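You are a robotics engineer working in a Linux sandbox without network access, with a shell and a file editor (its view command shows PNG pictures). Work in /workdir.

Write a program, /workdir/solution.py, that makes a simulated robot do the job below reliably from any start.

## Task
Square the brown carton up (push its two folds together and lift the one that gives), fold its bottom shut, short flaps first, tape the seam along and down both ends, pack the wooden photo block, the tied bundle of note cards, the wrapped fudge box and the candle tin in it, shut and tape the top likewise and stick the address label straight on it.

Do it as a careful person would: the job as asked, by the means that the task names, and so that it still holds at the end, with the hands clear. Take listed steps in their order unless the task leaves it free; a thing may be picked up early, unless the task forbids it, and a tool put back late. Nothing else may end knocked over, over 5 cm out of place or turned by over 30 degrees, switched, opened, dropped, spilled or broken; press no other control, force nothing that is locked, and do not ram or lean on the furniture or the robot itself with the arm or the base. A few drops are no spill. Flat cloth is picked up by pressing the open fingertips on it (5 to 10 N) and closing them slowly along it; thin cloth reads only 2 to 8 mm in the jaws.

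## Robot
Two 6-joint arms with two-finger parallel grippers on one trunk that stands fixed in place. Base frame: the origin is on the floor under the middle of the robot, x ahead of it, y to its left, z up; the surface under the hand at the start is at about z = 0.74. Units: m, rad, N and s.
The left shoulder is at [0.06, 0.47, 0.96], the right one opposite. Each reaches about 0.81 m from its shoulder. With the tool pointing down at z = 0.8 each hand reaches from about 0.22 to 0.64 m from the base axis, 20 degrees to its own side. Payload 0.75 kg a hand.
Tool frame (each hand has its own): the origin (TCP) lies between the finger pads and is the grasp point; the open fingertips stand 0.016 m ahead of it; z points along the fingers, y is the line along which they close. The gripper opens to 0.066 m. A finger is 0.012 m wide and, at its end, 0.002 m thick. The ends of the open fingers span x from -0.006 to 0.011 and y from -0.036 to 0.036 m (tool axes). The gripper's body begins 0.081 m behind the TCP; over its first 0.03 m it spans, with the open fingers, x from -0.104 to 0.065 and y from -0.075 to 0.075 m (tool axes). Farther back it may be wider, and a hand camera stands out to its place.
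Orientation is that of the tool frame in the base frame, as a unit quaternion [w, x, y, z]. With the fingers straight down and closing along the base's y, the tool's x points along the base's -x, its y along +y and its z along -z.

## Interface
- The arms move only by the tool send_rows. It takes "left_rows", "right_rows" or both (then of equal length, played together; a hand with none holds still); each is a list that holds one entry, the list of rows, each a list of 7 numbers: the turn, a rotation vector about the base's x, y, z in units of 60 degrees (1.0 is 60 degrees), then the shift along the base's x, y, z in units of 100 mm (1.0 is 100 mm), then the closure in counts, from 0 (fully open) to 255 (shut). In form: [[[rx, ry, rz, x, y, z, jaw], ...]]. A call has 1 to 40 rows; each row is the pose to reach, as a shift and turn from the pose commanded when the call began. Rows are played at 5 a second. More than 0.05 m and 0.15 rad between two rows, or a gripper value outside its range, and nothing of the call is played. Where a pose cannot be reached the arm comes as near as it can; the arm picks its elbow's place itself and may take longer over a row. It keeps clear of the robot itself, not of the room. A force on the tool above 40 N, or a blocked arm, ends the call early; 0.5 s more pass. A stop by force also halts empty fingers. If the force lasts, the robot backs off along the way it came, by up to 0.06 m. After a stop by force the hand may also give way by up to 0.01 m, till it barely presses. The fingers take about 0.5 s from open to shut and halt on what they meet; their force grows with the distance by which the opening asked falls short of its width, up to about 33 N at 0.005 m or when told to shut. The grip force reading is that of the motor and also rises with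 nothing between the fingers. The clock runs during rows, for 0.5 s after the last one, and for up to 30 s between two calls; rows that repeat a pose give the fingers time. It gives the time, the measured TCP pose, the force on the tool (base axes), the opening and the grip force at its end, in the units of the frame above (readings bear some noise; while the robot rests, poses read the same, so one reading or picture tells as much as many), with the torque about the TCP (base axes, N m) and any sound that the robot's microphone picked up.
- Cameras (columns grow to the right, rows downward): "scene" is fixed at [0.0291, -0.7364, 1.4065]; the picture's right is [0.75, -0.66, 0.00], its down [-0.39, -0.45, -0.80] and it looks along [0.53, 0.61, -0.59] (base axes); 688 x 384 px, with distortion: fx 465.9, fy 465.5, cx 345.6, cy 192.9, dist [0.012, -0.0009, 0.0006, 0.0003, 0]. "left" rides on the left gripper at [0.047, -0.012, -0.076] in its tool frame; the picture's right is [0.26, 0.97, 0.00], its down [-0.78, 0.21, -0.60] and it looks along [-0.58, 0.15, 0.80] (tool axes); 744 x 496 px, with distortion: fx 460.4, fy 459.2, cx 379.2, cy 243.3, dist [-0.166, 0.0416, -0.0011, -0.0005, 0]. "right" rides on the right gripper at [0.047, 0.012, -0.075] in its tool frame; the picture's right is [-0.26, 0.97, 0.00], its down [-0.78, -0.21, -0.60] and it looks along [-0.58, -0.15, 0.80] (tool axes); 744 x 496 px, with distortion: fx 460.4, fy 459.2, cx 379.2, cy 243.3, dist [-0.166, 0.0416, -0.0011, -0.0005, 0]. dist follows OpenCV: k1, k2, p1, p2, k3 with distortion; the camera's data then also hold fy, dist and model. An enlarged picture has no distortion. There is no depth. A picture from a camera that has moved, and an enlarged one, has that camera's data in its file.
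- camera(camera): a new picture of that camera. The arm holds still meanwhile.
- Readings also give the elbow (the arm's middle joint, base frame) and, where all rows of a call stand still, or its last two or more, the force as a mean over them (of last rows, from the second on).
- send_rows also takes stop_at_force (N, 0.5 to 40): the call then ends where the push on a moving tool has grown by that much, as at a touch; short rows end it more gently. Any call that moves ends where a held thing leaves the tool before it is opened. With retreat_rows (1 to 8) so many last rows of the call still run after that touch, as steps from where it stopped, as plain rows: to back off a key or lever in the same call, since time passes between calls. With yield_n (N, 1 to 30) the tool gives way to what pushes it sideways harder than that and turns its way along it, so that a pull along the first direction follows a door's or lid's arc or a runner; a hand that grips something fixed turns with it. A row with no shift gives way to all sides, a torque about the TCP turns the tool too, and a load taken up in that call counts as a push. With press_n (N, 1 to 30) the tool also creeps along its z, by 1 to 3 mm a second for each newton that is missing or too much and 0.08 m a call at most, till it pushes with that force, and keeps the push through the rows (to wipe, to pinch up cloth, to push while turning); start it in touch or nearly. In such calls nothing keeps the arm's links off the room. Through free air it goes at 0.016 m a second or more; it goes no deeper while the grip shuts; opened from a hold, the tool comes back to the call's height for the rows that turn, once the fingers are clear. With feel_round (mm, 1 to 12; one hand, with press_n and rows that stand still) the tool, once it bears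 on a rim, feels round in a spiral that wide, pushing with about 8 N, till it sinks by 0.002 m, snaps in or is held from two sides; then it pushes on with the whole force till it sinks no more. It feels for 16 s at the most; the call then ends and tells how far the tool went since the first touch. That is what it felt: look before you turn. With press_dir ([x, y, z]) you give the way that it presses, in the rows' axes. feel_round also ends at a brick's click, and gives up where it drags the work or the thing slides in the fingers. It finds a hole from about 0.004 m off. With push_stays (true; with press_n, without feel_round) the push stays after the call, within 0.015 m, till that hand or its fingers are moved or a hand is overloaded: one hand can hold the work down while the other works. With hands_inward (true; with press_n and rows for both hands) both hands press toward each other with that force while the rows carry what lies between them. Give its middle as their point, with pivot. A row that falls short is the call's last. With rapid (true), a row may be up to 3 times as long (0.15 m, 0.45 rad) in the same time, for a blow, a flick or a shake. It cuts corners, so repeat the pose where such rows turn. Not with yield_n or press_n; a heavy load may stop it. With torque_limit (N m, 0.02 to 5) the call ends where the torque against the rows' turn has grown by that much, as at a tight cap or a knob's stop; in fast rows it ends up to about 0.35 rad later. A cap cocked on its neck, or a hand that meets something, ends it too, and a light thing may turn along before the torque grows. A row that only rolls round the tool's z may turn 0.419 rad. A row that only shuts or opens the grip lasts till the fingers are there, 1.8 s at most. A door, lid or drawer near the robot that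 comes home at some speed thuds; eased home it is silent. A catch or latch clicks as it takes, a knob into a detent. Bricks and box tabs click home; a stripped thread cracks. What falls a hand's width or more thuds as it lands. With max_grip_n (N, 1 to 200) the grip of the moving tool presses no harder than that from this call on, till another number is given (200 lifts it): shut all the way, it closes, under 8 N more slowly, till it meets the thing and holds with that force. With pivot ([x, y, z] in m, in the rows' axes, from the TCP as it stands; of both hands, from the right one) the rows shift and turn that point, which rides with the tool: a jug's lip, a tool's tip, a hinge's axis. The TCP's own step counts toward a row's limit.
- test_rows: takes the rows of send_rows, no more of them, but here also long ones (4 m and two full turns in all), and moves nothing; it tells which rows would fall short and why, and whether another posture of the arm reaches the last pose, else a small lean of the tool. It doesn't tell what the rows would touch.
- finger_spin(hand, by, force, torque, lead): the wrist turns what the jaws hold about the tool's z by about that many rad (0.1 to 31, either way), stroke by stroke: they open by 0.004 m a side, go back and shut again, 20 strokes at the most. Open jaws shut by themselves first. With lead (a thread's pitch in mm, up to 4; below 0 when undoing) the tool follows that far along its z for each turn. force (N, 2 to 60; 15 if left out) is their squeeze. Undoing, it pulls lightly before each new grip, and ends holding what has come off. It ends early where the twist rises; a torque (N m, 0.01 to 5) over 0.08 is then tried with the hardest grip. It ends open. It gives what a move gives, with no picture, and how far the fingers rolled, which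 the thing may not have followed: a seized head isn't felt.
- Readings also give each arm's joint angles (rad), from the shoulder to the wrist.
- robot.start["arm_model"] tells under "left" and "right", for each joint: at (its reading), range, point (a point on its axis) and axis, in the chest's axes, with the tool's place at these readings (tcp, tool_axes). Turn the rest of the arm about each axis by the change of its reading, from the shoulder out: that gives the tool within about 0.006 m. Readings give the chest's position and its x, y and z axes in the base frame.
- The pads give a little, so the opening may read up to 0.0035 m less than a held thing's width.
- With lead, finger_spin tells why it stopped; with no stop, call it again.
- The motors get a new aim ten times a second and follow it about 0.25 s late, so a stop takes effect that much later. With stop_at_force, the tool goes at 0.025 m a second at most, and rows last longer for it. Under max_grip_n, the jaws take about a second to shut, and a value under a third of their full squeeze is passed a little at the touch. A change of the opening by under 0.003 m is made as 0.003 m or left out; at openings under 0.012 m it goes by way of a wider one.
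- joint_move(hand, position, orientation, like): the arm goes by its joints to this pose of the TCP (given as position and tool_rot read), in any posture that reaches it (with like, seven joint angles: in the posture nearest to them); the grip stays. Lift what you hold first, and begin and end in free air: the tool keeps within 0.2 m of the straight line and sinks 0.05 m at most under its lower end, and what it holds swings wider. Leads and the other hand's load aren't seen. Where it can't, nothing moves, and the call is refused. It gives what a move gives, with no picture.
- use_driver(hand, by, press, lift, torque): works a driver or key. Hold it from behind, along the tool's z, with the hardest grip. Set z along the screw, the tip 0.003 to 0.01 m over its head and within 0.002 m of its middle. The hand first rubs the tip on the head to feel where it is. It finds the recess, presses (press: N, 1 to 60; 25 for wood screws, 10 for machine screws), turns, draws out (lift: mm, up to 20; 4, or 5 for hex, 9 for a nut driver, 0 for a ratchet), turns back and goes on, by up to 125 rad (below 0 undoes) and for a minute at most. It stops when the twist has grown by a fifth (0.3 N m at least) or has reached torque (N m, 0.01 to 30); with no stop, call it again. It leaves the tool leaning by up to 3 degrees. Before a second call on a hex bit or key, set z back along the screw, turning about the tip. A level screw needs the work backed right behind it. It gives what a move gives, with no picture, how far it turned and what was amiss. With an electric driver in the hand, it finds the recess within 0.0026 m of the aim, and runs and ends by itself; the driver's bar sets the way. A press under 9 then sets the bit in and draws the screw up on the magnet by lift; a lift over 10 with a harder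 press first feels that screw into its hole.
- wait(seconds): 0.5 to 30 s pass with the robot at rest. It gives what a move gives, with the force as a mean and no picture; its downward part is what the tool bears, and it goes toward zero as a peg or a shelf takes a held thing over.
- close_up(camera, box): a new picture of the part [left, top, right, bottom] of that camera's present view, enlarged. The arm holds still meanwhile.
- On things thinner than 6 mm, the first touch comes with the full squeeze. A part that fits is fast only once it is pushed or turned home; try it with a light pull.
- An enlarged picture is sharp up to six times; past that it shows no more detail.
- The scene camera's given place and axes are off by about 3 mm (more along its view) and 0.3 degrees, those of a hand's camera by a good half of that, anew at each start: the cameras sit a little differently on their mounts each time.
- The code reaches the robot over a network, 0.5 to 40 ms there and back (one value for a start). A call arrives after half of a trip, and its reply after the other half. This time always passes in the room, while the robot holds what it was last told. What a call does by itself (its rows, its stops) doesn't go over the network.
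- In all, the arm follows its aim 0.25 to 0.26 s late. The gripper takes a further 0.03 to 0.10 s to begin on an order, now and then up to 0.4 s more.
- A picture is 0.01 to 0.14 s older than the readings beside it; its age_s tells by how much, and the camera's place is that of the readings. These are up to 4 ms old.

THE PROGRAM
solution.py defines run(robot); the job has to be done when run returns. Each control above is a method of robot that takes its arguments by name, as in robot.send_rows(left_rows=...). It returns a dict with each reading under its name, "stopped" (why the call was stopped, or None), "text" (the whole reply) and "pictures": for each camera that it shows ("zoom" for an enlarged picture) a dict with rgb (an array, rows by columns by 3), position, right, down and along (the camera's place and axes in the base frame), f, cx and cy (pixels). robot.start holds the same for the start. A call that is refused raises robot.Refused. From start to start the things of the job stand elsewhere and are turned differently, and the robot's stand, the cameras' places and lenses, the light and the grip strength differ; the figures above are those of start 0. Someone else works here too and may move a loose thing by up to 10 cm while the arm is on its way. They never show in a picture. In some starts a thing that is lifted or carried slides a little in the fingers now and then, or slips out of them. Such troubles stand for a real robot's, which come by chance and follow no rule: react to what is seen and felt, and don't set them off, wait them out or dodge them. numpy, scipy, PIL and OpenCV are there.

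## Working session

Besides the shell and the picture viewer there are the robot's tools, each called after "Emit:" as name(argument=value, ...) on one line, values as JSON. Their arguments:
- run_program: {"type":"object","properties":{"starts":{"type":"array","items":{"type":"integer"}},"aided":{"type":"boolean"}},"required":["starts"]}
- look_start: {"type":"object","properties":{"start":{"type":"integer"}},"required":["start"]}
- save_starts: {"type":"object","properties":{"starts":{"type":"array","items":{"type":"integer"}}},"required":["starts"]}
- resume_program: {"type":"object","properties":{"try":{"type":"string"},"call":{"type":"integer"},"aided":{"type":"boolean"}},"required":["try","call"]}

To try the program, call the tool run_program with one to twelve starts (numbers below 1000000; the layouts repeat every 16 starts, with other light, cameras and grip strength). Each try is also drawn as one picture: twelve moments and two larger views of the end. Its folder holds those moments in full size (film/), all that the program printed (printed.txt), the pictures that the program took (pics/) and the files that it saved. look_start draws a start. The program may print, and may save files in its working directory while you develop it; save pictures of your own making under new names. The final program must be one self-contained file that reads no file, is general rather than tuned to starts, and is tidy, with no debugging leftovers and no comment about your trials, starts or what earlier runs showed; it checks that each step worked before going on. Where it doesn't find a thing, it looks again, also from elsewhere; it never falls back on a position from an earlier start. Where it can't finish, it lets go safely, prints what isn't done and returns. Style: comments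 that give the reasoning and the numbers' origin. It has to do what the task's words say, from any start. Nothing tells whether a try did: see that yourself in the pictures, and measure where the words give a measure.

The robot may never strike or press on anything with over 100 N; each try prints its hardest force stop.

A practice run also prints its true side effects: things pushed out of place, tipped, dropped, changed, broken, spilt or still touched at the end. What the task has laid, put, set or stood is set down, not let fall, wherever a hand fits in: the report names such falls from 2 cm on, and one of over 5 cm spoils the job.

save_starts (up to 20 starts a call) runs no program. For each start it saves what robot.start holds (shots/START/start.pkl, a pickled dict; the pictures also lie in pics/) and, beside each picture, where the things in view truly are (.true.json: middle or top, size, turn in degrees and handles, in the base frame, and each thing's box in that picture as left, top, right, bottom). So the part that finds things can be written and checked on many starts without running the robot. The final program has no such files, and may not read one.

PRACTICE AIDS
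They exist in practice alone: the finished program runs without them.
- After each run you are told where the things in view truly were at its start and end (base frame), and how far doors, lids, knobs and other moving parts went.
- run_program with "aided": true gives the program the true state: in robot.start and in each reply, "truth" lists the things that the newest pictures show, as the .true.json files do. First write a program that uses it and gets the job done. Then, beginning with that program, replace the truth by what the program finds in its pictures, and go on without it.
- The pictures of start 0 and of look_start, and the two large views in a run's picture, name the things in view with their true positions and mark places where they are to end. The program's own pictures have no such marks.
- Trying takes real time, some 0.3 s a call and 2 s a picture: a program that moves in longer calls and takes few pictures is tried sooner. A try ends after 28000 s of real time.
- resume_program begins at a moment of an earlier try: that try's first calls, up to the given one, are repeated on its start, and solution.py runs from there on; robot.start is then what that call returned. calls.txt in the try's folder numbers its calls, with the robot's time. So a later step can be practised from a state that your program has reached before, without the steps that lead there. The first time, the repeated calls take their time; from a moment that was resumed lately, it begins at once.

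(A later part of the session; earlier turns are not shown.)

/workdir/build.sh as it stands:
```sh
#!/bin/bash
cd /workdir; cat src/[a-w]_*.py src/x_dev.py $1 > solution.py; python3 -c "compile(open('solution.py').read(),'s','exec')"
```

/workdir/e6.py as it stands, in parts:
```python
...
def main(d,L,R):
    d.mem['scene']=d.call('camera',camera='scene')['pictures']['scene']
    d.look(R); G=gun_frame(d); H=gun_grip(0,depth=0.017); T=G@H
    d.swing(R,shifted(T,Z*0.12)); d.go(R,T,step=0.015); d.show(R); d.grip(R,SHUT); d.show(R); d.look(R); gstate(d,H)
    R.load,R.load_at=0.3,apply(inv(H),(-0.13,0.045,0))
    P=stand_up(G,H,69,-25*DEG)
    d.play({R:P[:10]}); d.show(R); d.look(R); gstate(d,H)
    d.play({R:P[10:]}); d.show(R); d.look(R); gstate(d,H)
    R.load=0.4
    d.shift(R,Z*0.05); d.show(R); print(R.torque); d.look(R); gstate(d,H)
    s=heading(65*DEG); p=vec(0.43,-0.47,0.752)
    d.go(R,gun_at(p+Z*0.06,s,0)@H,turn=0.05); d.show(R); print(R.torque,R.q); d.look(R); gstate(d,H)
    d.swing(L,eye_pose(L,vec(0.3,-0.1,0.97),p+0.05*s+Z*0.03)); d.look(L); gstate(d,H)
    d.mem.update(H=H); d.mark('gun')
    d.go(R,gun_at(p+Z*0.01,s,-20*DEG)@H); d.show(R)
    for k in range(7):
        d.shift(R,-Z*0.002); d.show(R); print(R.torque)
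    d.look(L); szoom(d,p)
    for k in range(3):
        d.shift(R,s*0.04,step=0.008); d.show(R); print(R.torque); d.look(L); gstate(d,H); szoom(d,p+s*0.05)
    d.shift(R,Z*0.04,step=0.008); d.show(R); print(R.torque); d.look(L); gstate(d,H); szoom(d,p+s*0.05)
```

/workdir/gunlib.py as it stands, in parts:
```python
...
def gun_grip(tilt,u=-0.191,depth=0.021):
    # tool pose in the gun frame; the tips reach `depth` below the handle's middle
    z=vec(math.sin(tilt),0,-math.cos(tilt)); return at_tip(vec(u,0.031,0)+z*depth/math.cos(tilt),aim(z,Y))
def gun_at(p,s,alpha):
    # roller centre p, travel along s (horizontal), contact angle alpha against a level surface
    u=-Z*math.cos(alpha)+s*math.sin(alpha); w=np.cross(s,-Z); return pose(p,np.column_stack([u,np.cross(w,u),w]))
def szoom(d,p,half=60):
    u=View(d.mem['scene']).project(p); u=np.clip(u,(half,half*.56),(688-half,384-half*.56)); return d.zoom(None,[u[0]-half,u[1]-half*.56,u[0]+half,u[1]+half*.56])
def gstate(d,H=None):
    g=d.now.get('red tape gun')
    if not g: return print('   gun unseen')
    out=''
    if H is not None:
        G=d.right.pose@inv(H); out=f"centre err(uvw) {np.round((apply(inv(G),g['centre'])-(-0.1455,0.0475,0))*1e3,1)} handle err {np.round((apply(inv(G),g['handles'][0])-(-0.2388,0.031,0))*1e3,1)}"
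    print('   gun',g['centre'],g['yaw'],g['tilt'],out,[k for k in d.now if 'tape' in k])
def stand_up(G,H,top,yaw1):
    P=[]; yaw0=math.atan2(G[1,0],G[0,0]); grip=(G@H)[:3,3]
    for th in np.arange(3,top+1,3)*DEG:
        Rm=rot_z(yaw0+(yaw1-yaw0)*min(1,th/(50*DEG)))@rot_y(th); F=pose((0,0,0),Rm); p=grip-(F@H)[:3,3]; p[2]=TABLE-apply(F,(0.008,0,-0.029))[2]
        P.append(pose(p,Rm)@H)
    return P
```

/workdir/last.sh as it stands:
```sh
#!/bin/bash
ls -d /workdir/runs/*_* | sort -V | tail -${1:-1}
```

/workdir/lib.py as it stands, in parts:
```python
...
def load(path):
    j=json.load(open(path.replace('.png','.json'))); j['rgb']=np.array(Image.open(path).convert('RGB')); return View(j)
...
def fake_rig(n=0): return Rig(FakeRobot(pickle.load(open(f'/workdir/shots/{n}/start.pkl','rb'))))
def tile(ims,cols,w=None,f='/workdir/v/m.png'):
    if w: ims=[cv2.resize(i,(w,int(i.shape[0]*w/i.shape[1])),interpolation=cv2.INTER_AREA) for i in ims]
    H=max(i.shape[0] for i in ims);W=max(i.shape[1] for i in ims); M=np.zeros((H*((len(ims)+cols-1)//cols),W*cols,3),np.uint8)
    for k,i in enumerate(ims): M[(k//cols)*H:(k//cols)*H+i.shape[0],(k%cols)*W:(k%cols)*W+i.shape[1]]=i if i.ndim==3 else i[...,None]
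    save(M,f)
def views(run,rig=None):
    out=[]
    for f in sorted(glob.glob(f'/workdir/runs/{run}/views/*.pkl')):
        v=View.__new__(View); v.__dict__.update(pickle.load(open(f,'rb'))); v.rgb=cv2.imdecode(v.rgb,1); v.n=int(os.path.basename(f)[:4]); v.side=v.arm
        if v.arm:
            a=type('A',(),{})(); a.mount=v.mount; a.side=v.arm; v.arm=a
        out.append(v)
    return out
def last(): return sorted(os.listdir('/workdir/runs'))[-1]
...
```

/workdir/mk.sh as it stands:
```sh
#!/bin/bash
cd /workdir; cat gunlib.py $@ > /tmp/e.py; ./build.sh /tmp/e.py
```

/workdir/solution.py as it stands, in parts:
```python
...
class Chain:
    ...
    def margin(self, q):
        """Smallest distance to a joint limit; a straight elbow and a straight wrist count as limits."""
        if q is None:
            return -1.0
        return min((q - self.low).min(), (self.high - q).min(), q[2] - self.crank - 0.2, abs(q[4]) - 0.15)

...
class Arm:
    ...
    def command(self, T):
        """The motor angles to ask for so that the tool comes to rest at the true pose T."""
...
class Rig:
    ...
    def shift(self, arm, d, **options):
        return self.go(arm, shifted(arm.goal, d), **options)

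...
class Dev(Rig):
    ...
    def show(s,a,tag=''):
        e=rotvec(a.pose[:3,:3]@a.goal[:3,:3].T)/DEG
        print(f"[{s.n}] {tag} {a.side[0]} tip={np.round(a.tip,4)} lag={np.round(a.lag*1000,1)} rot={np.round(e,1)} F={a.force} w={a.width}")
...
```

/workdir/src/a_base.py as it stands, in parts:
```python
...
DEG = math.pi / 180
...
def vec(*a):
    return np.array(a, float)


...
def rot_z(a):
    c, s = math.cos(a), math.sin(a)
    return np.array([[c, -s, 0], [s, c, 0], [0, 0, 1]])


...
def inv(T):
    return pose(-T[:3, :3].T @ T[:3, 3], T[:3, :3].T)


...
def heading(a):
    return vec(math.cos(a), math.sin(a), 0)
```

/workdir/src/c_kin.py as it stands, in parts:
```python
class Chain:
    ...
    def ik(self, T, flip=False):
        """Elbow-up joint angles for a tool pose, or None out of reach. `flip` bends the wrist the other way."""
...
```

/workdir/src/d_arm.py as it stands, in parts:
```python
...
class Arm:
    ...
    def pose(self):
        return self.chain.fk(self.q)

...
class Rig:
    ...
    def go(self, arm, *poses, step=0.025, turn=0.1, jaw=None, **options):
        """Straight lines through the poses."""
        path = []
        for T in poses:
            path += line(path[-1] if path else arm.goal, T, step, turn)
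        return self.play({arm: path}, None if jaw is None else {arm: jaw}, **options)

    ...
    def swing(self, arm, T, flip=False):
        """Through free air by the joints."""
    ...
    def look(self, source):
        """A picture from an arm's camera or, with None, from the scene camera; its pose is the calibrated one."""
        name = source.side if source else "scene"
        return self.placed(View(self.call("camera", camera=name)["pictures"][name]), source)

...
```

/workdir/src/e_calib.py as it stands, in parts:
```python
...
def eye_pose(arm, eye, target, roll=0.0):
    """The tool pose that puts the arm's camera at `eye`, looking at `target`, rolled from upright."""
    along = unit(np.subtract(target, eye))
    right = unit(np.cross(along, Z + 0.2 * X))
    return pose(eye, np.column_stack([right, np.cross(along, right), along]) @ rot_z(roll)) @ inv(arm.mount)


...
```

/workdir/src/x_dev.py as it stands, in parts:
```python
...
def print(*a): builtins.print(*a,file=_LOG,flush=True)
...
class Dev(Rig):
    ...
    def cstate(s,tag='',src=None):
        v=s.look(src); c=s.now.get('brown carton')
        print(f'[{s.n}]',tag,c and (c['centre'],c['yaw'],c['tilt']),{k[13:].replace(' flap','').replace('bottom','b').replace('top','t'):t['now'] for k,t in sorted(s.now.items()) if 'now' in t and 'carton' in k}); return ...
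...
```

Emit:
resume_program(try="019_start11", call=34, aided=true)

```text
start 11: the program ran to its end; ended at 49 s after 8 calls; force stops 0; side effects: parcel gun is still touched; picture: runs/022_start11/film.png
truly, at the start (base frame, m): brown carton middle [0.48, -0.063, 0.742], turned -69.0 degrees; wooden photo block middle [0.357, 0.183, 0.752], turned -88.0 degrees; brown carton inside top [0.441, -0.078, 0.813], turned -69.0 degrees; tied bundle of note cards middle [0.498, 0.123, 0.75], turned -100.0 degrees; wrapped fudge box middle [0.344, 0.267, 0.757], turned 54.0 degrees; candle tin middle [0.491, 0.306, 0.757], turned -110.0 degrees; address label middle [0.602, 0.214, 0.815], turned -98.0 degrees; brown carton left bottom flap middle [0.395, -0.064, 0.748], turned to 0.0 degrees (shut 90.0, open 0.0); brown carton front bottom flap middle [0.402, -0.093, 0.742], turned to 0.0 degrees (shut 90.0, open 0.0); brown carton left wall middle [0.469, -0.035, 0.748], turned to 2.0 degrees (shut 90.0, open 0.0); label feeder middle [0.628, 0.21, 0.777], turned -98.0 degrees; brown carton back bottom flap middle [0.452, -0.224, 0.751], turned to 0.0 degrees (shut 90.0, open 0.0); brown carton back wall middle [0.53, -0.194, 0.751], turned to 178.0 degrees (shut 90.0, open 0.0); brown carton left top flap middle [0.544, -0.007, 0.748], turned to 0.0 degrees (shut 90.0, open 0.0); brown carton front top flap middle [0.559, -0.034, 0.742], turned to 0.0 degrees (shut 90.0, open 0.0)
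truly, at the end (base frame, m): brown carton middle [0.48, -0.063, 0.742], turned -69.0 degrees; wooden photo block middle [0.357, 0.183, 0.752], turned -88.0 degrees; brown carton inside top [0.441, -0.078, 0.813], turned -69.0 degrees; tied bundle of note cards middle [0.498, 0.123, 0.75], turned -100.0 degrees; wrapped fudge box middle [0.344, 0.267, 0.757], turned 54.0 degrees; candle tin middle [0.491, 0.306, 0.757], turned -110.0 degrees; address label middle [0.602, 0.214, 0.815], turned -98.0 degrees; red tape gun middle [0.491, -0.408, 0.839], turned -8.0 degrees; brown carton right bottom flap middle [0.466, -0.251, 0.744], turned to -0.0 degrees (shut 90.0, open 0.0); brown carton back bottom flap middle [0.452, -0.224, 0.751], turned to 0.0 degrees (shut 90.0, open 0.0); brown carton back wall middle [0.53, -0.194, 0.751], turned to 178.0 degrees (shut 90.0, open 0.0); brown carton right top flap middle [0.615, -0.194, 0.744], turned to -0.0 degrees (shut 90.0, open 0.0); brown carton back top flap middle [0.608, -0.164, 0.751], turned to 0.0 degrees (shut 90.0, open 0.0); brown carton front bottom flap middle [0.402, -0.093, 0.742], turned to 0.0 degrees (shut 90.0, open 0.0); brown carton left bottom flap middle [0.395, -0.064, 0.748], turned to 0.0 degrees (shut 90.0, open 0.0); brown carton left wall middle [0.469, -0.035, 0.748], turned to 2.0 degrees (shut 90.0, open 0.0)
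truly, parts that move: brown carton left bottom flap turns from 90 (shut) to 0 (open) degrees: 0 at the start, 0 to 0 on the way, 0 at the end; brown carton front bottom flap turns from 90 (shut) to 0 (open) degrees: 0 at the start, 0 to 0 on the way, 0 at the end; brown carton left wall turns from 90 (shut) to 0 (open) degrees: 2 at the start, 2 to 2 on the way, 2 at the end; brown carton back bottom flap turns from 90 (shut) to 0 (open) degrees: 0 at the start, 0 to 0 on the way, 0 at the end; brown carton back wall turns from 90 (shut) to 0 (open) degrees: 178 at the start, 178 to 178 on the way, 178 at the end; brown carton left top flap turns from 90 (shut) to 0 (open) degrees: 0 at the start, 0 to 0 on the way, 0 at the end; brown carton front top flap turns from 90 (shut) to 0 (open) degrees: 0 at the start, 0 to 0 on the way, 0 at the end; brown carton right bottom flap turns from 90 (shut) to 0 (open) degrees: -0 at the start, -0 to -0 on the way, -0 at the end
```

```bash
cd /workdir; cat $(./last.sh)/out.txt | cut -c1-1500; python3 -c "
from lib import *
tile([v.rgb for v in views(last())[1:]],4,480)"
```

```text
[38]  r tip=[ 0.4456 -0.4169  0.7525] lag=[-0.2 -0.4  0.5] rot=[-0.1 -0.  -0.1] F=[0.1 0.4 1.4] w=0.0659
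[39]  r tip=[ 0.4441 -0.417   0.7512] lag=[-1.6 -0.5 -0.8] rot=[-0.3  0.3 -0.1] F=[ 0.7 -1.8  4.6] w=0.0217
   gun [0.485, -0.389, 0.769] 16.0 0 centre err(uvw) [ 1.4 -0.8  1.1] handle err [ 1.2 -2.4  0.5] ['red tape gun']
[41]  r tip=[ 0.4385 -0.4148  0.8485] lag=[ 0.5  0.5 -1.4] rot=[-0.1 -0.3  0.3] F=[-6.9 -0.1 -2. ] w=0.0217
   gun [0.491, -0.408, 0.839] -8.0 30 centre err(uvw) [ 3.5 -2.2  0.1] handle err [ 3.4 -3.7 -0.3] ['red tape gun']
Traceback (most recent call last):
  File "solution.py", line 654, in run
    try: main(d,d.left,d.right)
         ~~~~^^^^^^^^^^^^^^^^^^
  File "solution.py", line 698, in main
    d.play({R:P[10:]}); d.show(R); d.look(R); gstate(d,H)
    ~~~~~~^^^^^^^^^^^^
  File "solution.py", line 313, in play
    to = {arm: arm.chain.fk(arm.command(p[min(i, len(p) - 1)])) for arm, p in paths.items()}
                            ~~~~~~~~~~~^^^^^^^^^^^^^^^^^^^^^^^
  File "solution.py", line 282, in command
    raise Failed(f"the {self.side} arm can't reach {np.round(T[:3, 3], 3)}")
<run_path>.Failed: the right arm can't reach [ 0.446 -0.416  0.933]
```

View /workdir/v/m.png

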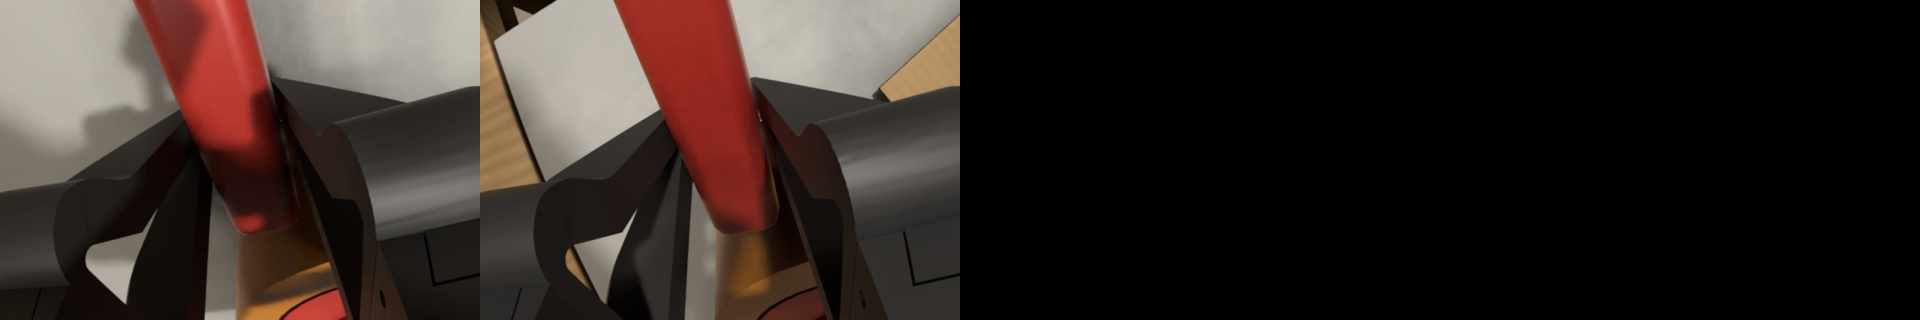

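```bash
cd /workdir; cat > /tmp/t.py <<'EOF'
import sys; sys.path.insert(0,'/workdir')
from lib import *
exec(open('/workdir/gunlib.py').read())
np.set_printoptions(precision=2)
rig=fake_rig(0); R=rig.right
G=pose((0.485,-0.388,0.769),rot_z(16*DEG))@pose((0.1455,-0.0475,0)); H=gun_grip(0,depth=0.017)
for y1 in (-25,0,60,80):
    print(y1,[R.chain.ik(T) for T in stand_up(G,H,90,y1*DEG)[::6]])
for az in (-30,0,20,45,90):
    s=heading((90+az)*DEG); c=vec(0.42,-0.15,0.85); print('az',az)
    for x,z,a in [(-0.112,-0.05,45),(-0.1,0,0),(0,0,-20),(0.112,-0.05,-60)]:
        T=gun_at(c+s*x+Z*z,s,a*DEG)@H; print('   ',R.chain.ik(T),R.chain.ik(T,1),T[:3,3])
EOF
python3 /tmp/t.py
```

```text
-25 [array([ 0.14,  0.49,  1.89, -0.01,  0.81, -0.09]), array([0.11, 0.55, 1.59, 0.05, 1.37, 0.12]), array([0.04, 0.66, 1.31, 0.2 , 1.82, 0.3 ]), array([-0.03,  0.79,  1.12,  0.41,  2.15,  0.46]), array([-0.05,  0.94,  0.96,  0.6 ,  2.44,  0.58])]
0 [array([ 0.14,  0.49,  1.89, -0.01,  0.81, -0.12]), array([ 0.14,  0.55,  1.58, -0.01,  1.37, -0.02]), array([0.12, 0.69, 1.26, 0.04, 1.87, 0.06]), array([0.1 , 0.86, 0.97, 0.11, 2.29, 0.12]), array([0.09, 1.04, 0.76, 0.19, 2.64, 0.19])]
60 [array([ 0.14,  0.49,  1.89, -0.01,  0.81, -0.17]), array([ 0.21,  0.53,  1.62, -0.14,  1.33, -0.34]), array([ 0.31,  0.61,  1.42, -0.35,  1.71, -0.51]), array([ 0.4 ,  0.69,  1.31, -0.58,  1.97, -0.64]), array([ 0.43,  0.82,  1.2 , -0.77,  2.21, -0.71])]
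80 [array([ 0.14,  0.49,  1.89, -0.01,  0.81, -0.19]), array([ 0.23,  0.52,  1.64, -0.19,  1.31, -0.44]), array([ 0.37,  0.54,  1.53, -0.46,  1.59, -0.67]), array([ 0.48,  0.56,  1.54, -0.74,  1.74, -0.76]), array([ 0.53,  0.68,  1.48, -0.92,  1.96, -0.76])]
az -30
    [ 1.29  0.41  2.67 -1.33  1.59  0.72] [ 1.29  0.41  2.67  1.81 -1.59 -2.42] [ 0.29 -0.38  0.91]
    [ 1.19  0.17  2.15 -1.47  1.67 -0.82] [ 1.19  0.17  2.15  1.67 -1.67  2.33] [ 0.36 -0.26  1.04]
    [ 1.14  0.63  1.38 -1.53  1.66 -1.48] [ 1.14  0.63  1.38  1.61 -1.66  1.66] [ 0.44 -0.12  1.04]
    None None [0.55 0.08 0.92]
az 0
    [ 0.31  0.4   2.75 -2.84  1.58  0.79] [ 0.31  0.4   2.75  0.31 -1.58 -2.35] [ 0.42 -0.42  0.91]
    [ 0.86 -0.04  2.45 -2.13  1.12 -0.61] [ 0.86 -0.04  2.45  1.01 -1.12  2.53] [ 0.42 -0.28  1.04]
    [ 1.15  0.33  1.9  -1.84  1.24 -1.21] [ 1.15  0.33  1.9   1.3  -1.24  1.93] [ 0.42 -0.11  1.04]
    [ 1.3   1.39  0.3  -1.6   1.3  -2.5 ] [ 1.3   1.39  0.3   1.54 -1.3   0.64] [0.42 0.11 0.92]
az 20
    [-0.    0.46  2.42  2.78  1.32  0.88] [-0.    0.46  2.42 -0.36 -1.32 -2.26] [ 0.51 -0.4   0.91]
    [ 0.53 -0.03  2.43 -2.89  0.84 -0.17] [ 0.53 -0.03  2.43  0.25 -0.84  2.97] [ 0.47 -0.27  1.04]
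    [ 1.06  0.17  2.15 -2.24  0.99 -0.95] [ 1.06  0.17  2.15  0.9  -0.99  2.19] [ 0.41 -0.12  1.04]
    [ 1.4   0.88  1.36 -1.91  1.17 -1.89] [ 1.4   0.88  1.36  1.24 -1.17  1.25] [0.33 0.1  0.92]
az 45
    [-0.03  0.68  1.84  2.23  1.16  1.27] [-0.03  0.68  1.84 -0.91 -1.16 -1.87] [ 0.61 -0.34  0.91]
    [0.27 0.16 2.17 2.45 0.89 0.48] [ 0.27  0.16  2.17 -0.69 -0.89 -2.66] [ 0.51 -0.24  1.04]
    [ 0.81  0.05  2.33 -3.1   0.81 -0.38] [ 0.81  0.05  2.33  0.04 -0.81  2.77] [ 0.4  -0.12  1.04]
    [ 1.48  0.57  2.03 -2.37  1.17 -1.41] [ 1.48  0.57  2.03  0.77 -1.17  1.73] [0.24 0.04 0.92]
az 90
    None None [ 0.69 -0.15  0.91]
    [0.24 0.66 1.32 1.67 1.35 1.15] [ 0.24  0.66  1.32 -1.47 -1.35 -1.99] [ 0.55 -0.15  1.04]
    [0.36 0.22 2.09 1.82 1.31 0.46] [ 0.36  0.22  2.09 -1.33 -1.31 -2.68] [ 0.38 -0.15  1.04]
    [ 0.89  0.35  2.8   2.46  1.57 -1.05] [ 0.89  0.35  2.8  -0.68 -1.57  2.09] [ 0.16 -0.15  0.92]
```

```bash
cd /workdir; python3 - <<'EOF'
s=open('e6.py').read()
s=s.replace("stand_up(G,H,69,-25*DEG)","stand_up(G,H,63,45*DEG)").replace("s=heading(65*DEG); p=vec(0.43,-0.47,0.752)","s=heading(45*DEG); p=vec(0.36,-0.53,0.752)")
s=s.replace("d.go(R,gun_at(p+Z*0.06,s,0)@H,turn=0.05)","d.go(R,gun_at(vec(0.42,-0.45,0.82),heading(0),0)@H,gun_at(p+Z*0.06,s,0)@H,turn=0.07)")
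s=s.replace("vec(0.3,-0.1,0.97),p+0.05*s+Z*0.03","vec(0.5,-0.08,0.95),p+0.05*s+Z*0.03")
open('e6.py','w').write(s)
EOF
./mk.sh e6.py
```

```text
(no output)
```

Emit:
resume_program(try="019_start11", call=34, aided=true)

```text
start 11: the program ran to its end; ended at 52 s after 10 calls; force stops 0; side effects: parcel gun is still touched; picture: runs/023_start11/film.png
truly, at the start (base frame, m): brown carton middle [0.48, -0.063, 0.742], turned -69.0 degrees; wooden photo block middle [0.357, 0.183, 0.752], turned -88.0 degrees; brown carton inside top [0.441, -0.078, 0.813], turned -69.0 degrees; tied bundle of note cards middle [0.498, 0.123, 0.75], turned -100.0 degrees; wrapped fudge box middle [0.344, 0.267, 0.757], turned 54.0 degrees; candle tin middle [0.491, 0.306, 0.757], turned -110.0 degrees; address label middle [0.602, 0.214, 0.815], turned -98.0 degrees; brown carton left bottom flap middle [0.395, -0.064, 0.748], turned to 0.0 degrees (shut 90.0, open 0.0); brown carton front bottom flap middle [0.402, -0.093, 0.742], turned to 0.0 degrees (shut 90.0, open 0.0); brown carton left wall middle [0.469, -0.035, 0.748], turned to 2.0 degrees (shut 90.0, open 0.0); label feeder middle [0.628, 0.21, 0.777], turned -98.0 degrees; brown carton back bottom flap middle [0.452, -0.224, 0.751], turned to 0.0 degrees (shut 90.0, open 0.0); brown carton back wall middle [0.53, -0.194, 0.751], turned to 178.0 degrees (shut 90.0, open 0.0); brown carton left top flap middle [0.544, -0.007, 0.748], turned to 0.0 degrees (shut 90.0, open 0.0); brown carton front top flap middle [0.559, -0.034, 0.742], turned to 0.0 degrees (shut 90.0, open 0.0)
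truly, at the end (base frame, m): brown carton middle [0.48, -0.063, 0.742], turned -69.0 degrees; wooden photo block middle [0.357, 0.183, 0.752], turned -88.0 degrees; brown carton inside top [0.441, -0.078, 0.813], turned -69.0 degrees; tied bundle of note cards middle [0.498, 0.123, 0.75], turned -100.0 degrees; wrapped fudge box middle [0.344, 0.267, 0.757], turned 54.0 degrees; candle tin middle [0.491, 0.306, 0.757], turned -110.0 degrees; address label middle [0.602, 0.214, 0.815], turned -98.0 degrees; red tape gun middle [0.455, -0.39, 0.882], turned 45.0 degrees; brown carton back bottom flap middle [0.452, -0.224, 0.751], turned to 0.0 degrees (shut 90.0, open 0.0); brown carton back wall middle [0.53, -0.194, 0.751], turned to 178.0 degrees (shut 90.0, open 0.0); brown carton right top flap middle [0.615, -0.194, 0.744], turned to -0.0 degrees (shut 90.0, open 0.0); brown carton back top flap middle [0.608, -0.164, 0.751], turned to 0.0 degrees (shut 90.0, open 0.0); brown carton front bottom flap middle [0.402, -0.093, 0.742], turned to 0.0 degrees (shut 90.0, open 0.0); cardboard base middle [0.555, -0.763, 0.745], turned 63.0 degrees; brown carton left bottom flap middle [0.395, -0.064, 0.748], turned to 0.0 degrees (shut 90.0, open 0.0); brown carton left wall middle [0.469, -0.035, 0.748], turned to 2.0 degrees (shut 90.0, open 0.0)
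truly, parts that move: brown carton left bottom flap turns from 90 (shut) to 0 (open) degrees: 0 at the start, 0 to 0 on the way, 0 at the end; brown carton front bottom flap turns from 90 (shut) to 0 (open) degrees: 0 at the start, 0 to 0 on the way, 0 at the end; brown carton left wall turns from 90 (shut) to 0 (open) degrees: 2 at the start, 2 to 2 on the way, 2 at the end; brown carton back bottom flap turns from 90 (shut) to 0 (open) degrees: 0 at the start, 0 to 0 on the way, 0 at the end; brown carton back wall turns from 90 (shut) to 0 (open) degrees: 178 at the start, 178 to 178 on the way, 178 at the end; brown carton left top flap turns from 90 (shut) to 0 (open) degrees: 0 at the start, 0 to 0 on the way, 0 at the end; brown carton front top flap turns from 90 (shut) to 0 (open) degrees: 0 at the start, 0 to 0 on the way, 0 at the end; brown carton right bottom flap turns from 90 (shut) to 0 (open) degrees: -0 at the start, -0 to -0 on the way, -0 at the end
```

```bash
cd /workdir; cat $(./last.sh)/out.txt | cut -c1-1500; python3 -c "
from lib import *
tile([v.rgb for v in views(last())[5:]],4,480)"
```

```text
[38]  r tip=[ 0.4455 -0.4168  0.7519] lag=[-0.3 -0.3 -0.1] rot=[-0.4  0.2 -0.2] F=[0.1 0.3 1.4] w=0.0659
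[39]  r tip=[ 0.4453 -0.4161  0.7514] lag=[-0.4  0.4 -0.6] rot=[-0.2  0.1  0.1] F=[ 1.  -1.5  6.6] w=0.0217
   gun [0.485, -0.388, 0.769] 16.0 0 centre err(uvw) [ 0.4 -0.6  0.8] handle err [ 0.1 -1.8  0.5] ['red tape gun']
[41]  r tip=[ 0.4395 -0.4219  0.8492] lag=[ 0.3 -1.1 -0.7] rot=[-0.1 -0.  -0.3] F=[-6.8 -1.4 -2.4] w=0.0217
   gun [0.47, -0.382, 0.839] 33.0 31 centre err(uvw) [ 0.6  0.2 -2.1] handle err [ 0.4 -0.2 -0.7] ['red tape gun']
[43]  r tip=[ 0.4425 -0.4267  0.9169] lag=[ 6.2 -0.2 -5.1] rot=[ 1.4 -2.6  1.3] F=[-8.8 -2.7  0.1] w=0.0217
   gun [0.455, -0.39, 0.882] 45.0 61 centre err(uvw) [ 2.1  0.4 -3.7] handle err [ 1.7 -0.3 -2.7] ['red tape gun']
Traceback (most recent call last):
  File "solution.py", line 654, in run
    try: main(d,d.left,d.right)
         ~~~~^^^^^^^^^^^^^^^^^^
  File "solution.py", line 700, in main
    d.shift(R,Z*0.05); d.show(R); print(R.torque); d.look(R); gstate(d,H)
    ~~~~~~~^^^^^^^^^^
  File "solution.py", line 357, in shift
    return self.go(arm, shifted(arm.goal, d), **options)
           ~~~~~~~^^^^^^^^^^^^^^^^^^^^^^^^^^^^^^^^^^^^^^
  File "solution.py", line 348, in go
    return self.play({arm: path}, None if jaw is None else {arm: jaw}, **options)
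           ~~~~~~~~~^^^^^^^^^^^^^^^^^^^^^^^^^^^^^^^^^^^^^^^^^^^^^^^^^^^^^^^^^^^^^
  File "solution.py", line 313, in play
    to = {arm: arm.chain.fk(arm.command(p[min(i, len(p) - 1)])) for arm, p in paths.items()}
                            ~~~~~~~~~~~^^^^^^^^^^^^^^^^^^^^^^^
  File "solution.py", line 282, in command
    raise Failed(f"the {self.side} arm can't reach {np.round(T[:3, 3], 3)}")
<run_path>.Failed: the right arm can't reach [ 0.446 -0.416  0.963]
Traceback (most recent call last):
  File "<string>", line 3, in <module>
    tile([v.rgb for v in views(last())[5:]],4,480)
    ~~~~^^^^^^^^^^^^^^^^^^^^^^^^^^^^^^^^^^^^^^^^^^
  File "/workdir/lib.py", line 13, in tile
    H=max(i.shape[0] for i in ims);W=max(i.shape[1] for i in ims); M=np.zeros((H*((len(ims)+cols-1)//cols),W*cols,3),np.uint8)
ValueError: max() iterable argument is empty
```

View /workdir/v/m.png

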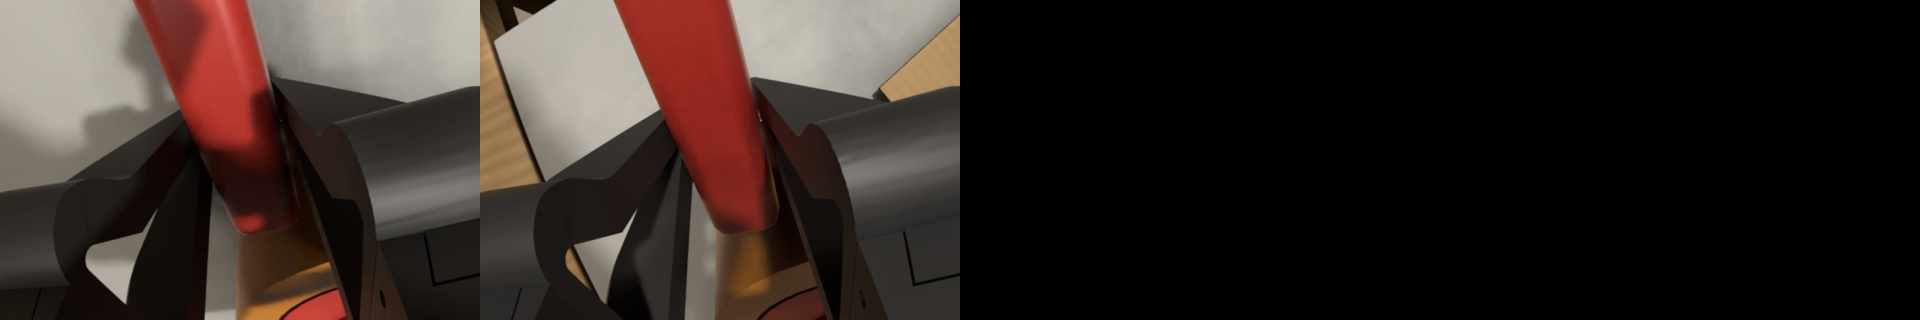

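```bash
cd /workdir; cat > dry.py <<'EOF'
# offline kinematic dry run of the current solution.py experiment
import runpy,os,sys,pickle,numpy as np,builtins
os.makedirs('/tmp/dry',exist_ok=True); os.chdir('/tmp/dry')
g={'__name__':'<run_path>'}; exec(compile(open('/workdir/solution.py').read(),'solution.py','exec'),g)
Dev=g['Dev']; worst={}
def play(s,paths,jaws=None,**kw):
    n=max(len(p) for p in paths.values())
    for a,p in paths.items():
        m=9
        for T in p:
            q0=a.q_goal; a.command(T); q=a.q_goal; mm=a.chain.margin(q-a.offset)
            if np.abs(q-q0).max()>0.45: builtins.print('  JUMP',a.side,np.round(q0,2),np.round(q,2))
            if mm<m: m,qm=mm,q
        if m<0.12: builtins.print(f'  line {where()} {a.side} margin {m:.2f} q={np.round(qm,2)}')
        a.q_read=a.q_goal-a.offset
        if jaws and a in jaws: a.jaw=jaws[a]; a.width=0.066*(1-jaws[a]/255)
    s.n+=1; return True
def where():
    f=sys._getframe(); 
    while f.f_back and f.f_code.co_name!='main': f=f.f_back
    return open('/workdir/solution.py').read().split('\n')[f.f_lineno-1].strip()[:70]
Dev.play=play
class Any(dict):
    def __missing__(s,k): return Any()
Dev.call=lambda s,*a,**k:Any(); Dev.look=Dev.zoom=Dev.cstate=Dev.show=Dev.mark=Dev.settle=lambda s,*a,**k:None
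for k in('szoom','gstate','touch'): g[k]=lambda *a,**k:None
g['print']=lambda *a:None
run,mark=g['RESUME']
d=Dev.__new__(Dev); d.__dict__.update(g['_U'](open(f'/workdir/runs/{run}/marks/{mark}.pkl','rb')).load()); d.log=[]
for a in d.arms: a.astray=False
for e in pickle.load(open(f'/workdir/runs/{run}/log.pkl','rb')):
    for t in e[4] or []: d.truth.setdefault(t['name'],t)
g['main'](d,d.left,d.right); builtins.print('dry ok')
EOF
python3 - <<'EOF'
s=open('gunlib.py').read()
s=s.replace("def stand_up(G,H,top,yaw1):","def stand_up(G,H,top,yaw1,to):").replace("p=grip-(F@H)[:3,3];","p=grip+(to-grip)*th/(top*DEG)-(F@H)[:3,3];")
open('gunlib.py','w').write(s)
s=open('e6.py').read()
s=s.replace("stand_up(G,H,63,45*DEG)","stand_up(G,H,63,65*DEG,vec(0.37,-0.48,0))").replace("d.shift(R,Z*0.05); d.show(R)","d.shift(R,Z*0.03); d.show(R)").replace("vec(0.42,-0.45,0.82),heading(0)","vec(0.38,-0.47,0.80),heading(0)")
open('e6.py','w').write(s)
EOF
./mk.sh e6.py; python3 dry.py
```

```text
Traceback (most recent call last):
  File "/workdir/dry.py", line 33, in <module>
    g['main'](d,d.left,d.right); builtins.print('dry ok')
    ~~~~~~~~~^^^^^^^^^^^^^^^^^^
  File "solution.py", line 703, in main
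    d.swing(L,eye_pose(L,vec(0.5,-0.08,0.95),p+0.05*s+Z*0.03)); d.look(L); gstate(d,H)
    ~~~~~~~^^^^^^^^^^^^^^^^^^^^^^^^^^^^^^^^^^^^^^^^^^^^^^^^^^^
  File "solution.py", line 373, in swing
    return self.play({arm: self.by_joints(arm, T)})
                           ~~~~~~~~~~~~~~^^^^^^^^
  File "solution.py", line 366, in by_joints
    raise Failed(f"the {arm.side} arm can't reach {np.round(T[:3, 3], 3)}")
<run_path>.Failed: the left arm can't reach [ 0.481 -0.164  0.923]
```

```bash
cd /workdir; sed -i 's/vec(0.5,-0.08,0.95),p+0.05/vec(0.4,-0.06,0.95),p+0.05/' e6.py; ./mk.sh e6.py; python3 dry.py
```

```text
dry ok
```

Emit:
resume_program(try="019_start11", call=34, aided=true)

```text
start 11: the program ran to its end; ended at 79 s after 38 calls; force stops 0; side effects: parcel gun is still touched; picture: runs/024_start11/film.png
truly, at the start (base frame, m): brown carton middle [0.48, -0.063, 0.742], turned -69.0 degrees; wooden photo block middle [0.357, 0.183, 0.752], turned -88.0 degrees; brown carton inside top [0.441, -0.078, 0.813], turned -69.0 degrees; tied bundle of note cards middle [0.498, 0.123, 0.75], turned -100.0 degrees; wrapped fudge box middle [0.344, 0.267, 0.757], turned 54.0 degrees; candle tin middle [0.491, 0.306, 0.757], turned -110.0 degrees; address label middle [0.602, 0.214, 0.815], turned -98.0 degrees; brown carton left bottom flap middle [0.395, -0.064, 0.748], turned to 0.0 degrees (shut 90.0, open 0.0); brown carton front bottom flap middle [0.402, -0.093, 0.742], turned to 0.0 degrees (shut 90.0, open 0.0); brown carton left wall middle [0.469, -0.035, 0.748], turned to 2.0 degrees (shut 90.0, open 0.0); label feeder middle [0.628, 0.21, 0.777], turned -98.0 degrees; brown carton back bottom flap middle [0.452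, -0.224, 0.751], turned to 0.0 degrees (shut 90.0, open 0.0); brown carton back wall middle [0.53, -0.194, 0.751], turned to 178.0 degrees (shut 90.0, open 0.0); brown carton left top flap middle [0.544, -0.007, 0.748], turned to 0.0 degrees (shut 90.0, open 0.0); brown carton front top flap middle [0.559, -0.034, 0.742], turned to 0.0 degrees (shut 90.0, open 0.0)
truly, at the end (base frame, m): wooden photo block middle [0.357, 0.183, 0.752], turned -88.0 degrees; brown carton inside top [0.441, -0.078, 0.813], turned -69.0 degrees; tied bundle of note cards middle [0.498, 0.123, 0.75], turned -100.0 degrees; wrapped fudge box middle [0.344, 0.267, 0.757], turned 54.0 degrees; candle tin middle [0.491, 0.306, 0.757], turned -110.0 degrees; address label middle [0.602, 0.214, 0.815], turned -98.0 degrees; red tape gun middle [0.442, -0.446, 0.934], turned -139.0 degrees; brown carton front bottom flap middle [0.402, -0.093, 0.742], turned to 0.0 degrees (shut 90.0, open 0.0); brown carton left bottom flap middle [0.395, -0.064, 0.748], turned to 0.0 degrees (shut 90.0, open 0.0); brown carton back bottom flap middle [0.452, -0.224, 0.751], turned to 0.0 degrees (shut 90.0, open 0.0); brown carton left wall middle [0.469, -0.035, 0.748], turned to 2.0 degrees (shut 90.0, open 0.0); brown carton back wall middle [0.53, -0.194, 0.751], turned to 178.0 degrees (shut 90.0, open 0.0); brown carton front top flap middle [0.559, -0.034, 0.742], turned to 0.0 degrees (shut 90.0, open 0.0); brown carton left top flap middle [0.544, -0.007, 0.748], turned to 0.0 degrees (shut 90.0, open 0.0); brown carton back top flap middle [0.608, -0.164, 0.751], turned to 0.0 degrees (shut 90.0, open 0.0); carton leaflet middle [0.774, -0.107, 0.873], turned -92.0 degrees
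truly, parts that move: brown carton left bottom flap turns from 90 (shut) to 0 (open) degrees: 0 at the start, 0 to 0 on the way, 0 at the end; brown carton front bottom flap turns from 90 (shut) to 0 (open) degrees: 0 at the start, 0 to 0 on the way, 0 at the end; brown carton left wall turns from 90 (shut) to 0 (open) degrees: 2 at the start, 2 to 2 on the way, 2 at the end; brown carton back bottom flap turns from 90 (shut) to 0 (open) degrees: 0 at the start, 0 to 0 on the way, 0 at the end; brown carton back wall turns from 90 (shut) to 0 (open) degrees: 178 at the start, 178 to 178 on the way, 178 at the end; brown carton left top flap turns from 90 (shut) to 0 (open) degrees: 0 at the start, 0 to 0 on the way, 0 at the end; brown carton front top flap turns from 90 (shut) to 0 (open) degrees: 0 at the start, 0 to 0 on the way, 0 at the end; brown carton right bottom flap turns from 90 (shut) to 0 (open) degrees: -0 at the start, -0 to -0 on the way, -0 at the end
```

```bash
cd /workdir; cat $(./last.sh)/out.txt | cut -c1-1500; rm v/m.png; python3 -c "
from lib import *
tile([v.rgb for v in views(last())[5:]],4,480)"
```

```text
[38]  r tip=[ 0.4453 -0.4169  0.7525] lag=[-0.5 -0.4  0.5] rot=[-0.1 -0.  -0.2] F=[0.1 0.4 1.4] w=0.0659
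[39]  r tip=[ 0.4438 -0.417   0.7508] lag=[-1.9 -0.5 -1.2] rot=[-0.2  0.3 -0.1] F=[ 0.6 -1.9  3.8] w=0.0217
   gun [0.485, -0.389, 0.769] 16.0 0 centre err(uvw) [ 1.7 -0.9  1.5] handle err [ 1.5 -2.5  0.9] ['red tape gun']
[41]  r tip=[ 0.4045 -0.4534  0.8475] lag=[ 0.5 -1.  -2.4] rot=[-0.   0.  -0.3] F=[-0.9 -0.1 -5.5] w=0.0217
   gun [0.427, -0.406, 0.838] 45.0 30 centre err(uvw) [ 2.   1.  -0.5] handle err [ 1.4 -0.  -0.5] ['red tape gun']
[43]  r tip=[ 0.3631 -0.4932  0.9222] lag=[-0.9 -0.3 -0.6] rot=[-0.1 -0.2 -0.2] F=[-0.3 -0.5 -0.7] w=0.0217
   gun [0.361, -0.453, 0.884] 65.0 63 centre err(uvw) [ 4.6  2.6 -2.7] handle err [ 3.8  1.1 -2.4] ['red tape gun']
[45]  r tip=[ 0.3631 -0.4931  0.9502] lag=[-0.8 -0.2 -2.5] rot=[-0.1  0.1 -0.1] F=[ 0.2 -0.5 -7.7] w=0.0217
[-0.08 -0.12  0.  ]
   gun [0.361, -0.453, 0.913] 65.0 63 centre err(uvw) [ 3.8  2.4 -2.2] handle err [ 3.8  1.3 -2.6] ['red tape gun']
[47]  r tip=[ 0.3491 -0.5642  1.0021] lag=[-1.  -0.1 -0.9] rot=[-0.  -0.2 -0.4] F=[ 2.8  3.  -6.5] w=0.0217
[ 0.   -0.05 -0.08] [ 0.4069 -0.1718  2.8186 -1.9025  1.3994 -0.464 ]
   gun [0.321, -0.566, 0.95] -38.0 90 centre err(uvw) [6.5 4.8 1.5] handle err [5.8 4.2 1.4] ['red tape gun']
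   gun [0.32, -0.567, 0.95] -83.0 90 centre err(uvw) [6.3 6.1 1.4] handle err [6.6 4.2 1.3] ['red tape gun']
== mark gun call 50
[51]  r tip=[ 0.3978 -0.5182  0.9503] lag=[ 0.2 -1.8 -1.7] rot=[ 0.3  0.1 -0.2] F=[-2.  -2.7 -1.1] w=0.0217
[52]  r tip=[ 0.3978 -0.5182  0.9482] lag=[ 0.2 -1.7 -1.8] rot=[ 0.2  0.1 -0.1] F=[-2.  -1.  -1.6] w=0.0217
[0.21 0.02 0.02]
[53]  r tip=[ 0.3981 -0.5173  0.9474] lag=[ 0.5 -0.8 -0.6] rot=[ 0.1  0.  -0.1] F=[-1.4 -1.6 -1.1] w=0.0217
[ 0.21 -0.04  0.02]
[54]  r tip=[ 0.398  -0.5174  0.9445] lag=[ 0.4 -1.  -1.5] rot=[ 0.1  0.2 -0. ] F=[-2.6 -1.9 -1.3] w=0.0217
[0.23 0.03 0.05]
[55]  r tip=[ 0.3981 -0.5174  0.9447] lag=[ 0.6 -0.9  0.5] rot=[-0.3 -0.2 -0.2] F=[-1.9 -2.2  2.5] w=0.0217
[ 0.19  0.29 -0.09]
[56]  r tip=[ 0.3985 -0.517   0.9449] lag=[ 1.  -0.6  2.6] rot=[-0.7 -0.5 -0.2] F=[-2.5 -0.3  6.1] w=0.0217
[0.1  0.35 0.01]
[57]  r tip=[ 0.3989 -0.5161  0.9448] lag=[1.4 0.3 4.4] rot=[-1.  -0.6 -0.2] F=[-1.9 -1.3  6.9] w=0.0217
[-0.01  0.35  0.06]
[58]  r tip=[ 0.3995 -0.5156  0.9447] lag=[1.9 0.8 6.2] rot=[-1.2 -0.8 -0.1] F=[-1.8 -1.4  9.5] w=0.0217
[-0.18  0.42 -0.05]
[61]  r tip=[ 0.4259 -0.4906  0.9439] lag=[ 0.1 -2.5  5.5] rot=[-1.  -0.4 -0.2] F=[-3.3 -2.3  6.3] w=0.0217
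[-0.33  0.11  0.04]
   gun [0.385, -0.505, 0.902] -136.0 90 centre err(uvw) [7.1 5.7 2.3] handle err [7.  3.4 0.4] ['red tape gun']
[64]  r tip=[ 0.4553 -0.4619  0.9436] lag=[ 1.1 -2.   5.2] rot=[-1.1 -0.4 -0.1] F=[-3.5 -2.9  6.7] w=0.0217
[-0.35  0.09  0.01]
   gun [0.414, -0.477, 0.902] -136.0 90 centre err(uvw) [7.1 6.4 2.2] handle err [7.  4.2 0.1] ['red tape gun']
[67]  r tip=[ 0.4833 -0.4325  0.9441] lag=[ 0.8 -0.9  5.8] rot=[-0.6 -0.4 -0. ] F=[-3.3 -3.4  4.2] w=0.0217
[-0.26  0.02  0.04]
   gun [0.443, -0.447, 0.902] -137.0 89 centre err(uvw) [7.1 5.5 1.8] handle err [ 7.4  3.4 -0.6] ['red tape gun']
[70]  r tip=[ 0.4823 -0.432   0.9753] lag=[-0.1 -0.3 -2.7] rot=[ 0.1  0.3 -0.2] F=[ 0.1 -0.1 -6.9] w=0.0217
[ 0.05 -0.27 -0.03]
   gun [0.442, -0.446, 0.933] -139.0 89 centre err(uvw) [7.6 5.1 1.3] handle err [ 7.1  4.  -0.3] ['red tape gun']
```

View /workdir/v/m.png

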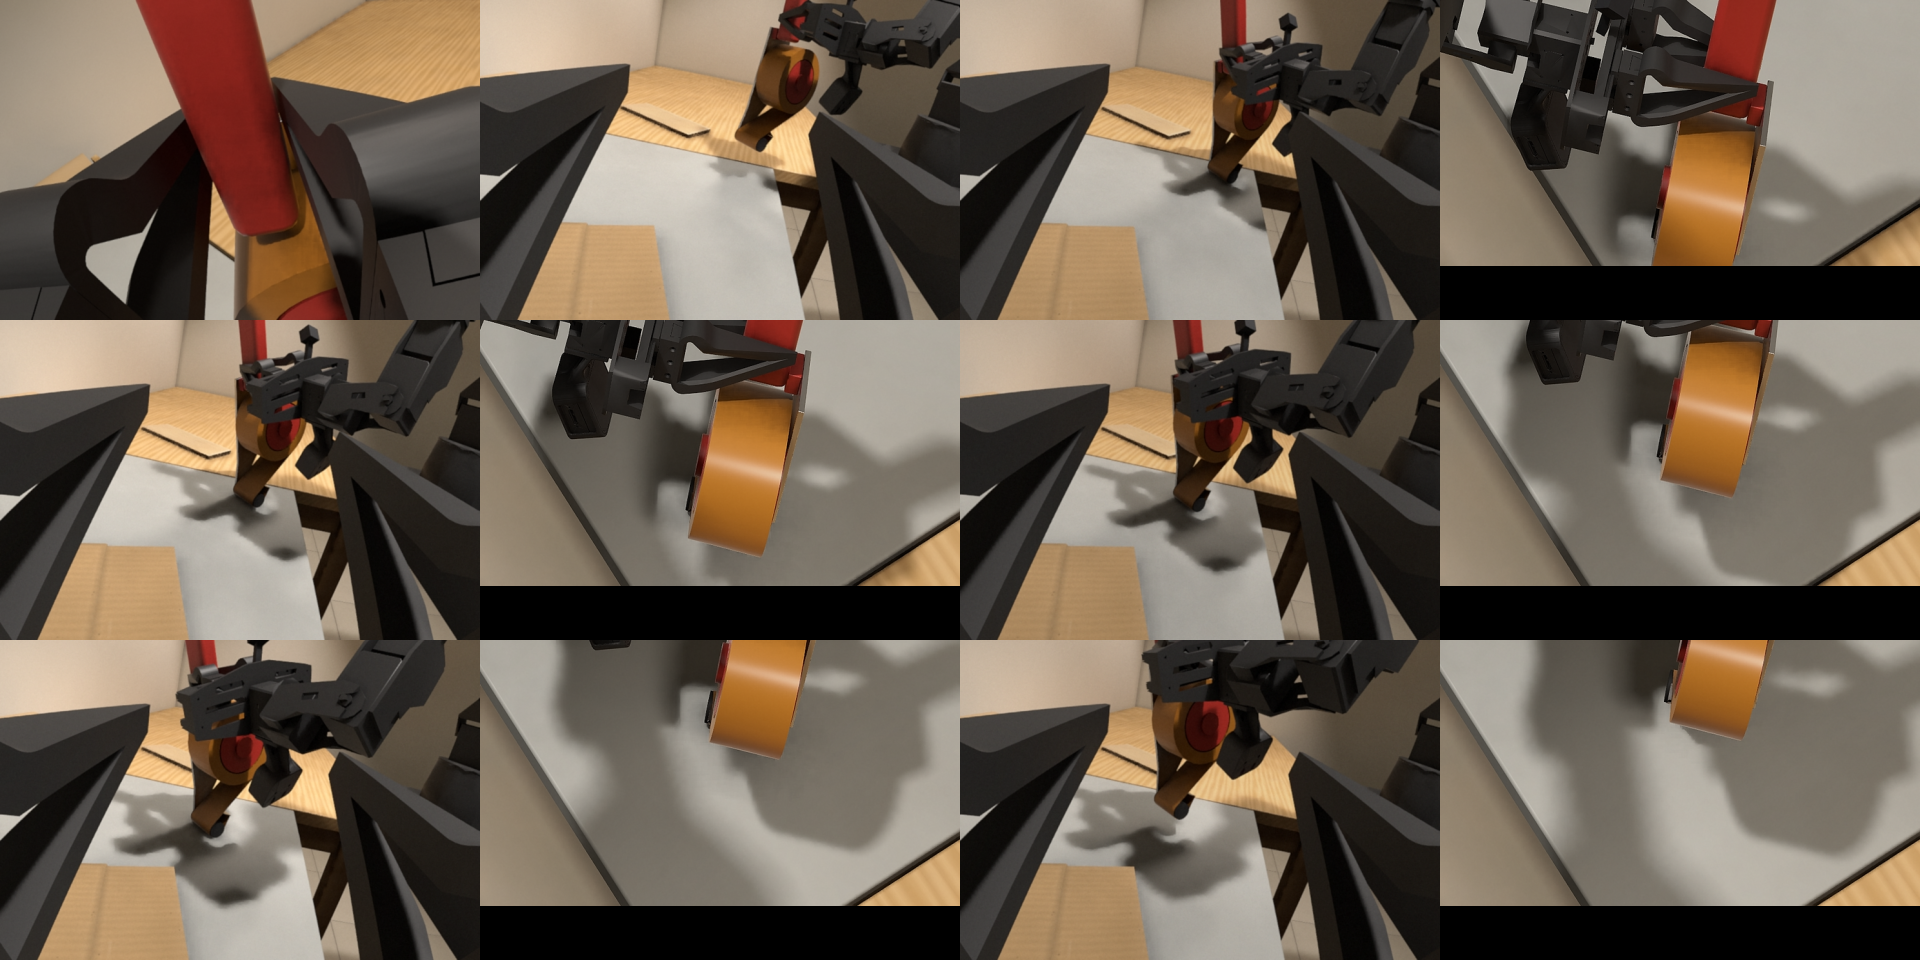

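```bash
cd /workdir; cat > e7.py <<'EOF'
RESUME=('024_start11','gun')
def main(d,L,R):
    H=d.mem['H']; H=inv(pose((0.0085,0.0078,0.001),rot_z(2*DEG)))@H
    s=heading(85*DEG); p=vec(0.49,-0.255,0.753+0.012)
    d.swing(L,eye_pose(L,vec(0.58,0.08,0.93),p+0.03*s+Z*0.0,30*DEG))
    d.go(R,gun_at(p+Z*0.04,s,0)@H); d.look(L); gstate(d,H)
    for al in (-20,30):
        d.go(R,gun_at(p+Z*0.01,s,al*DEG)@H); d.go(R,gun_at(p-Z*0.004,s,al*DEG)@H,step=0.004); d.show(R,al); print(R.torque); d.look(L); gstate(d,H)
        d.shift(R,s*0.05,step=0.008); d.show(R); print(R.torque); d.look(L); gstate(d,H)
        d.shift(R,Z*0.03,step=0.008); d.show(R); print(R.torque); d.cstate('',L); gstate(d,H); szoom(d,p)
        d.mark(f'al{al}')
        p=p+s*0.06
EOF
./mk.sh e7.py; python3 dry.py
```

```text
Traceback (most recent call last):
  File "/workdir/dry.py", line 33, in <module>
    g['main'](d,d.left,d.right); builtins.print('dry ok')
    ~~~~~~~~~^^^^^^^^^^^^^^^^^^
  File "solution.py", line 694, in main
    d.swing(L,eye_pose(L,vec(0.58,0.08,0.93),p+0.03*s+Z*0.0,30*DEG))
    ~~~~~~~^^^^^^^^^^^^^^^^^^^^^^^^^^^^^^^^^^^^^^^^^^^^^^^^^^^^^^^^^
  File "solution.py", line 373, in swing
    return self.play({arm: self.by_joints(arm, T)})
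                           ~~~~~~~~~~~~~~^^^^^^^^
  File "solution.py", line 366, in by_joints
    raise Failed(f"the {arm.side} arm can't reach {np.round(T[:3, 3], 3)}")
<run_path>.Failed: the left arm can't reach [0.556 0.001 0.895]
```

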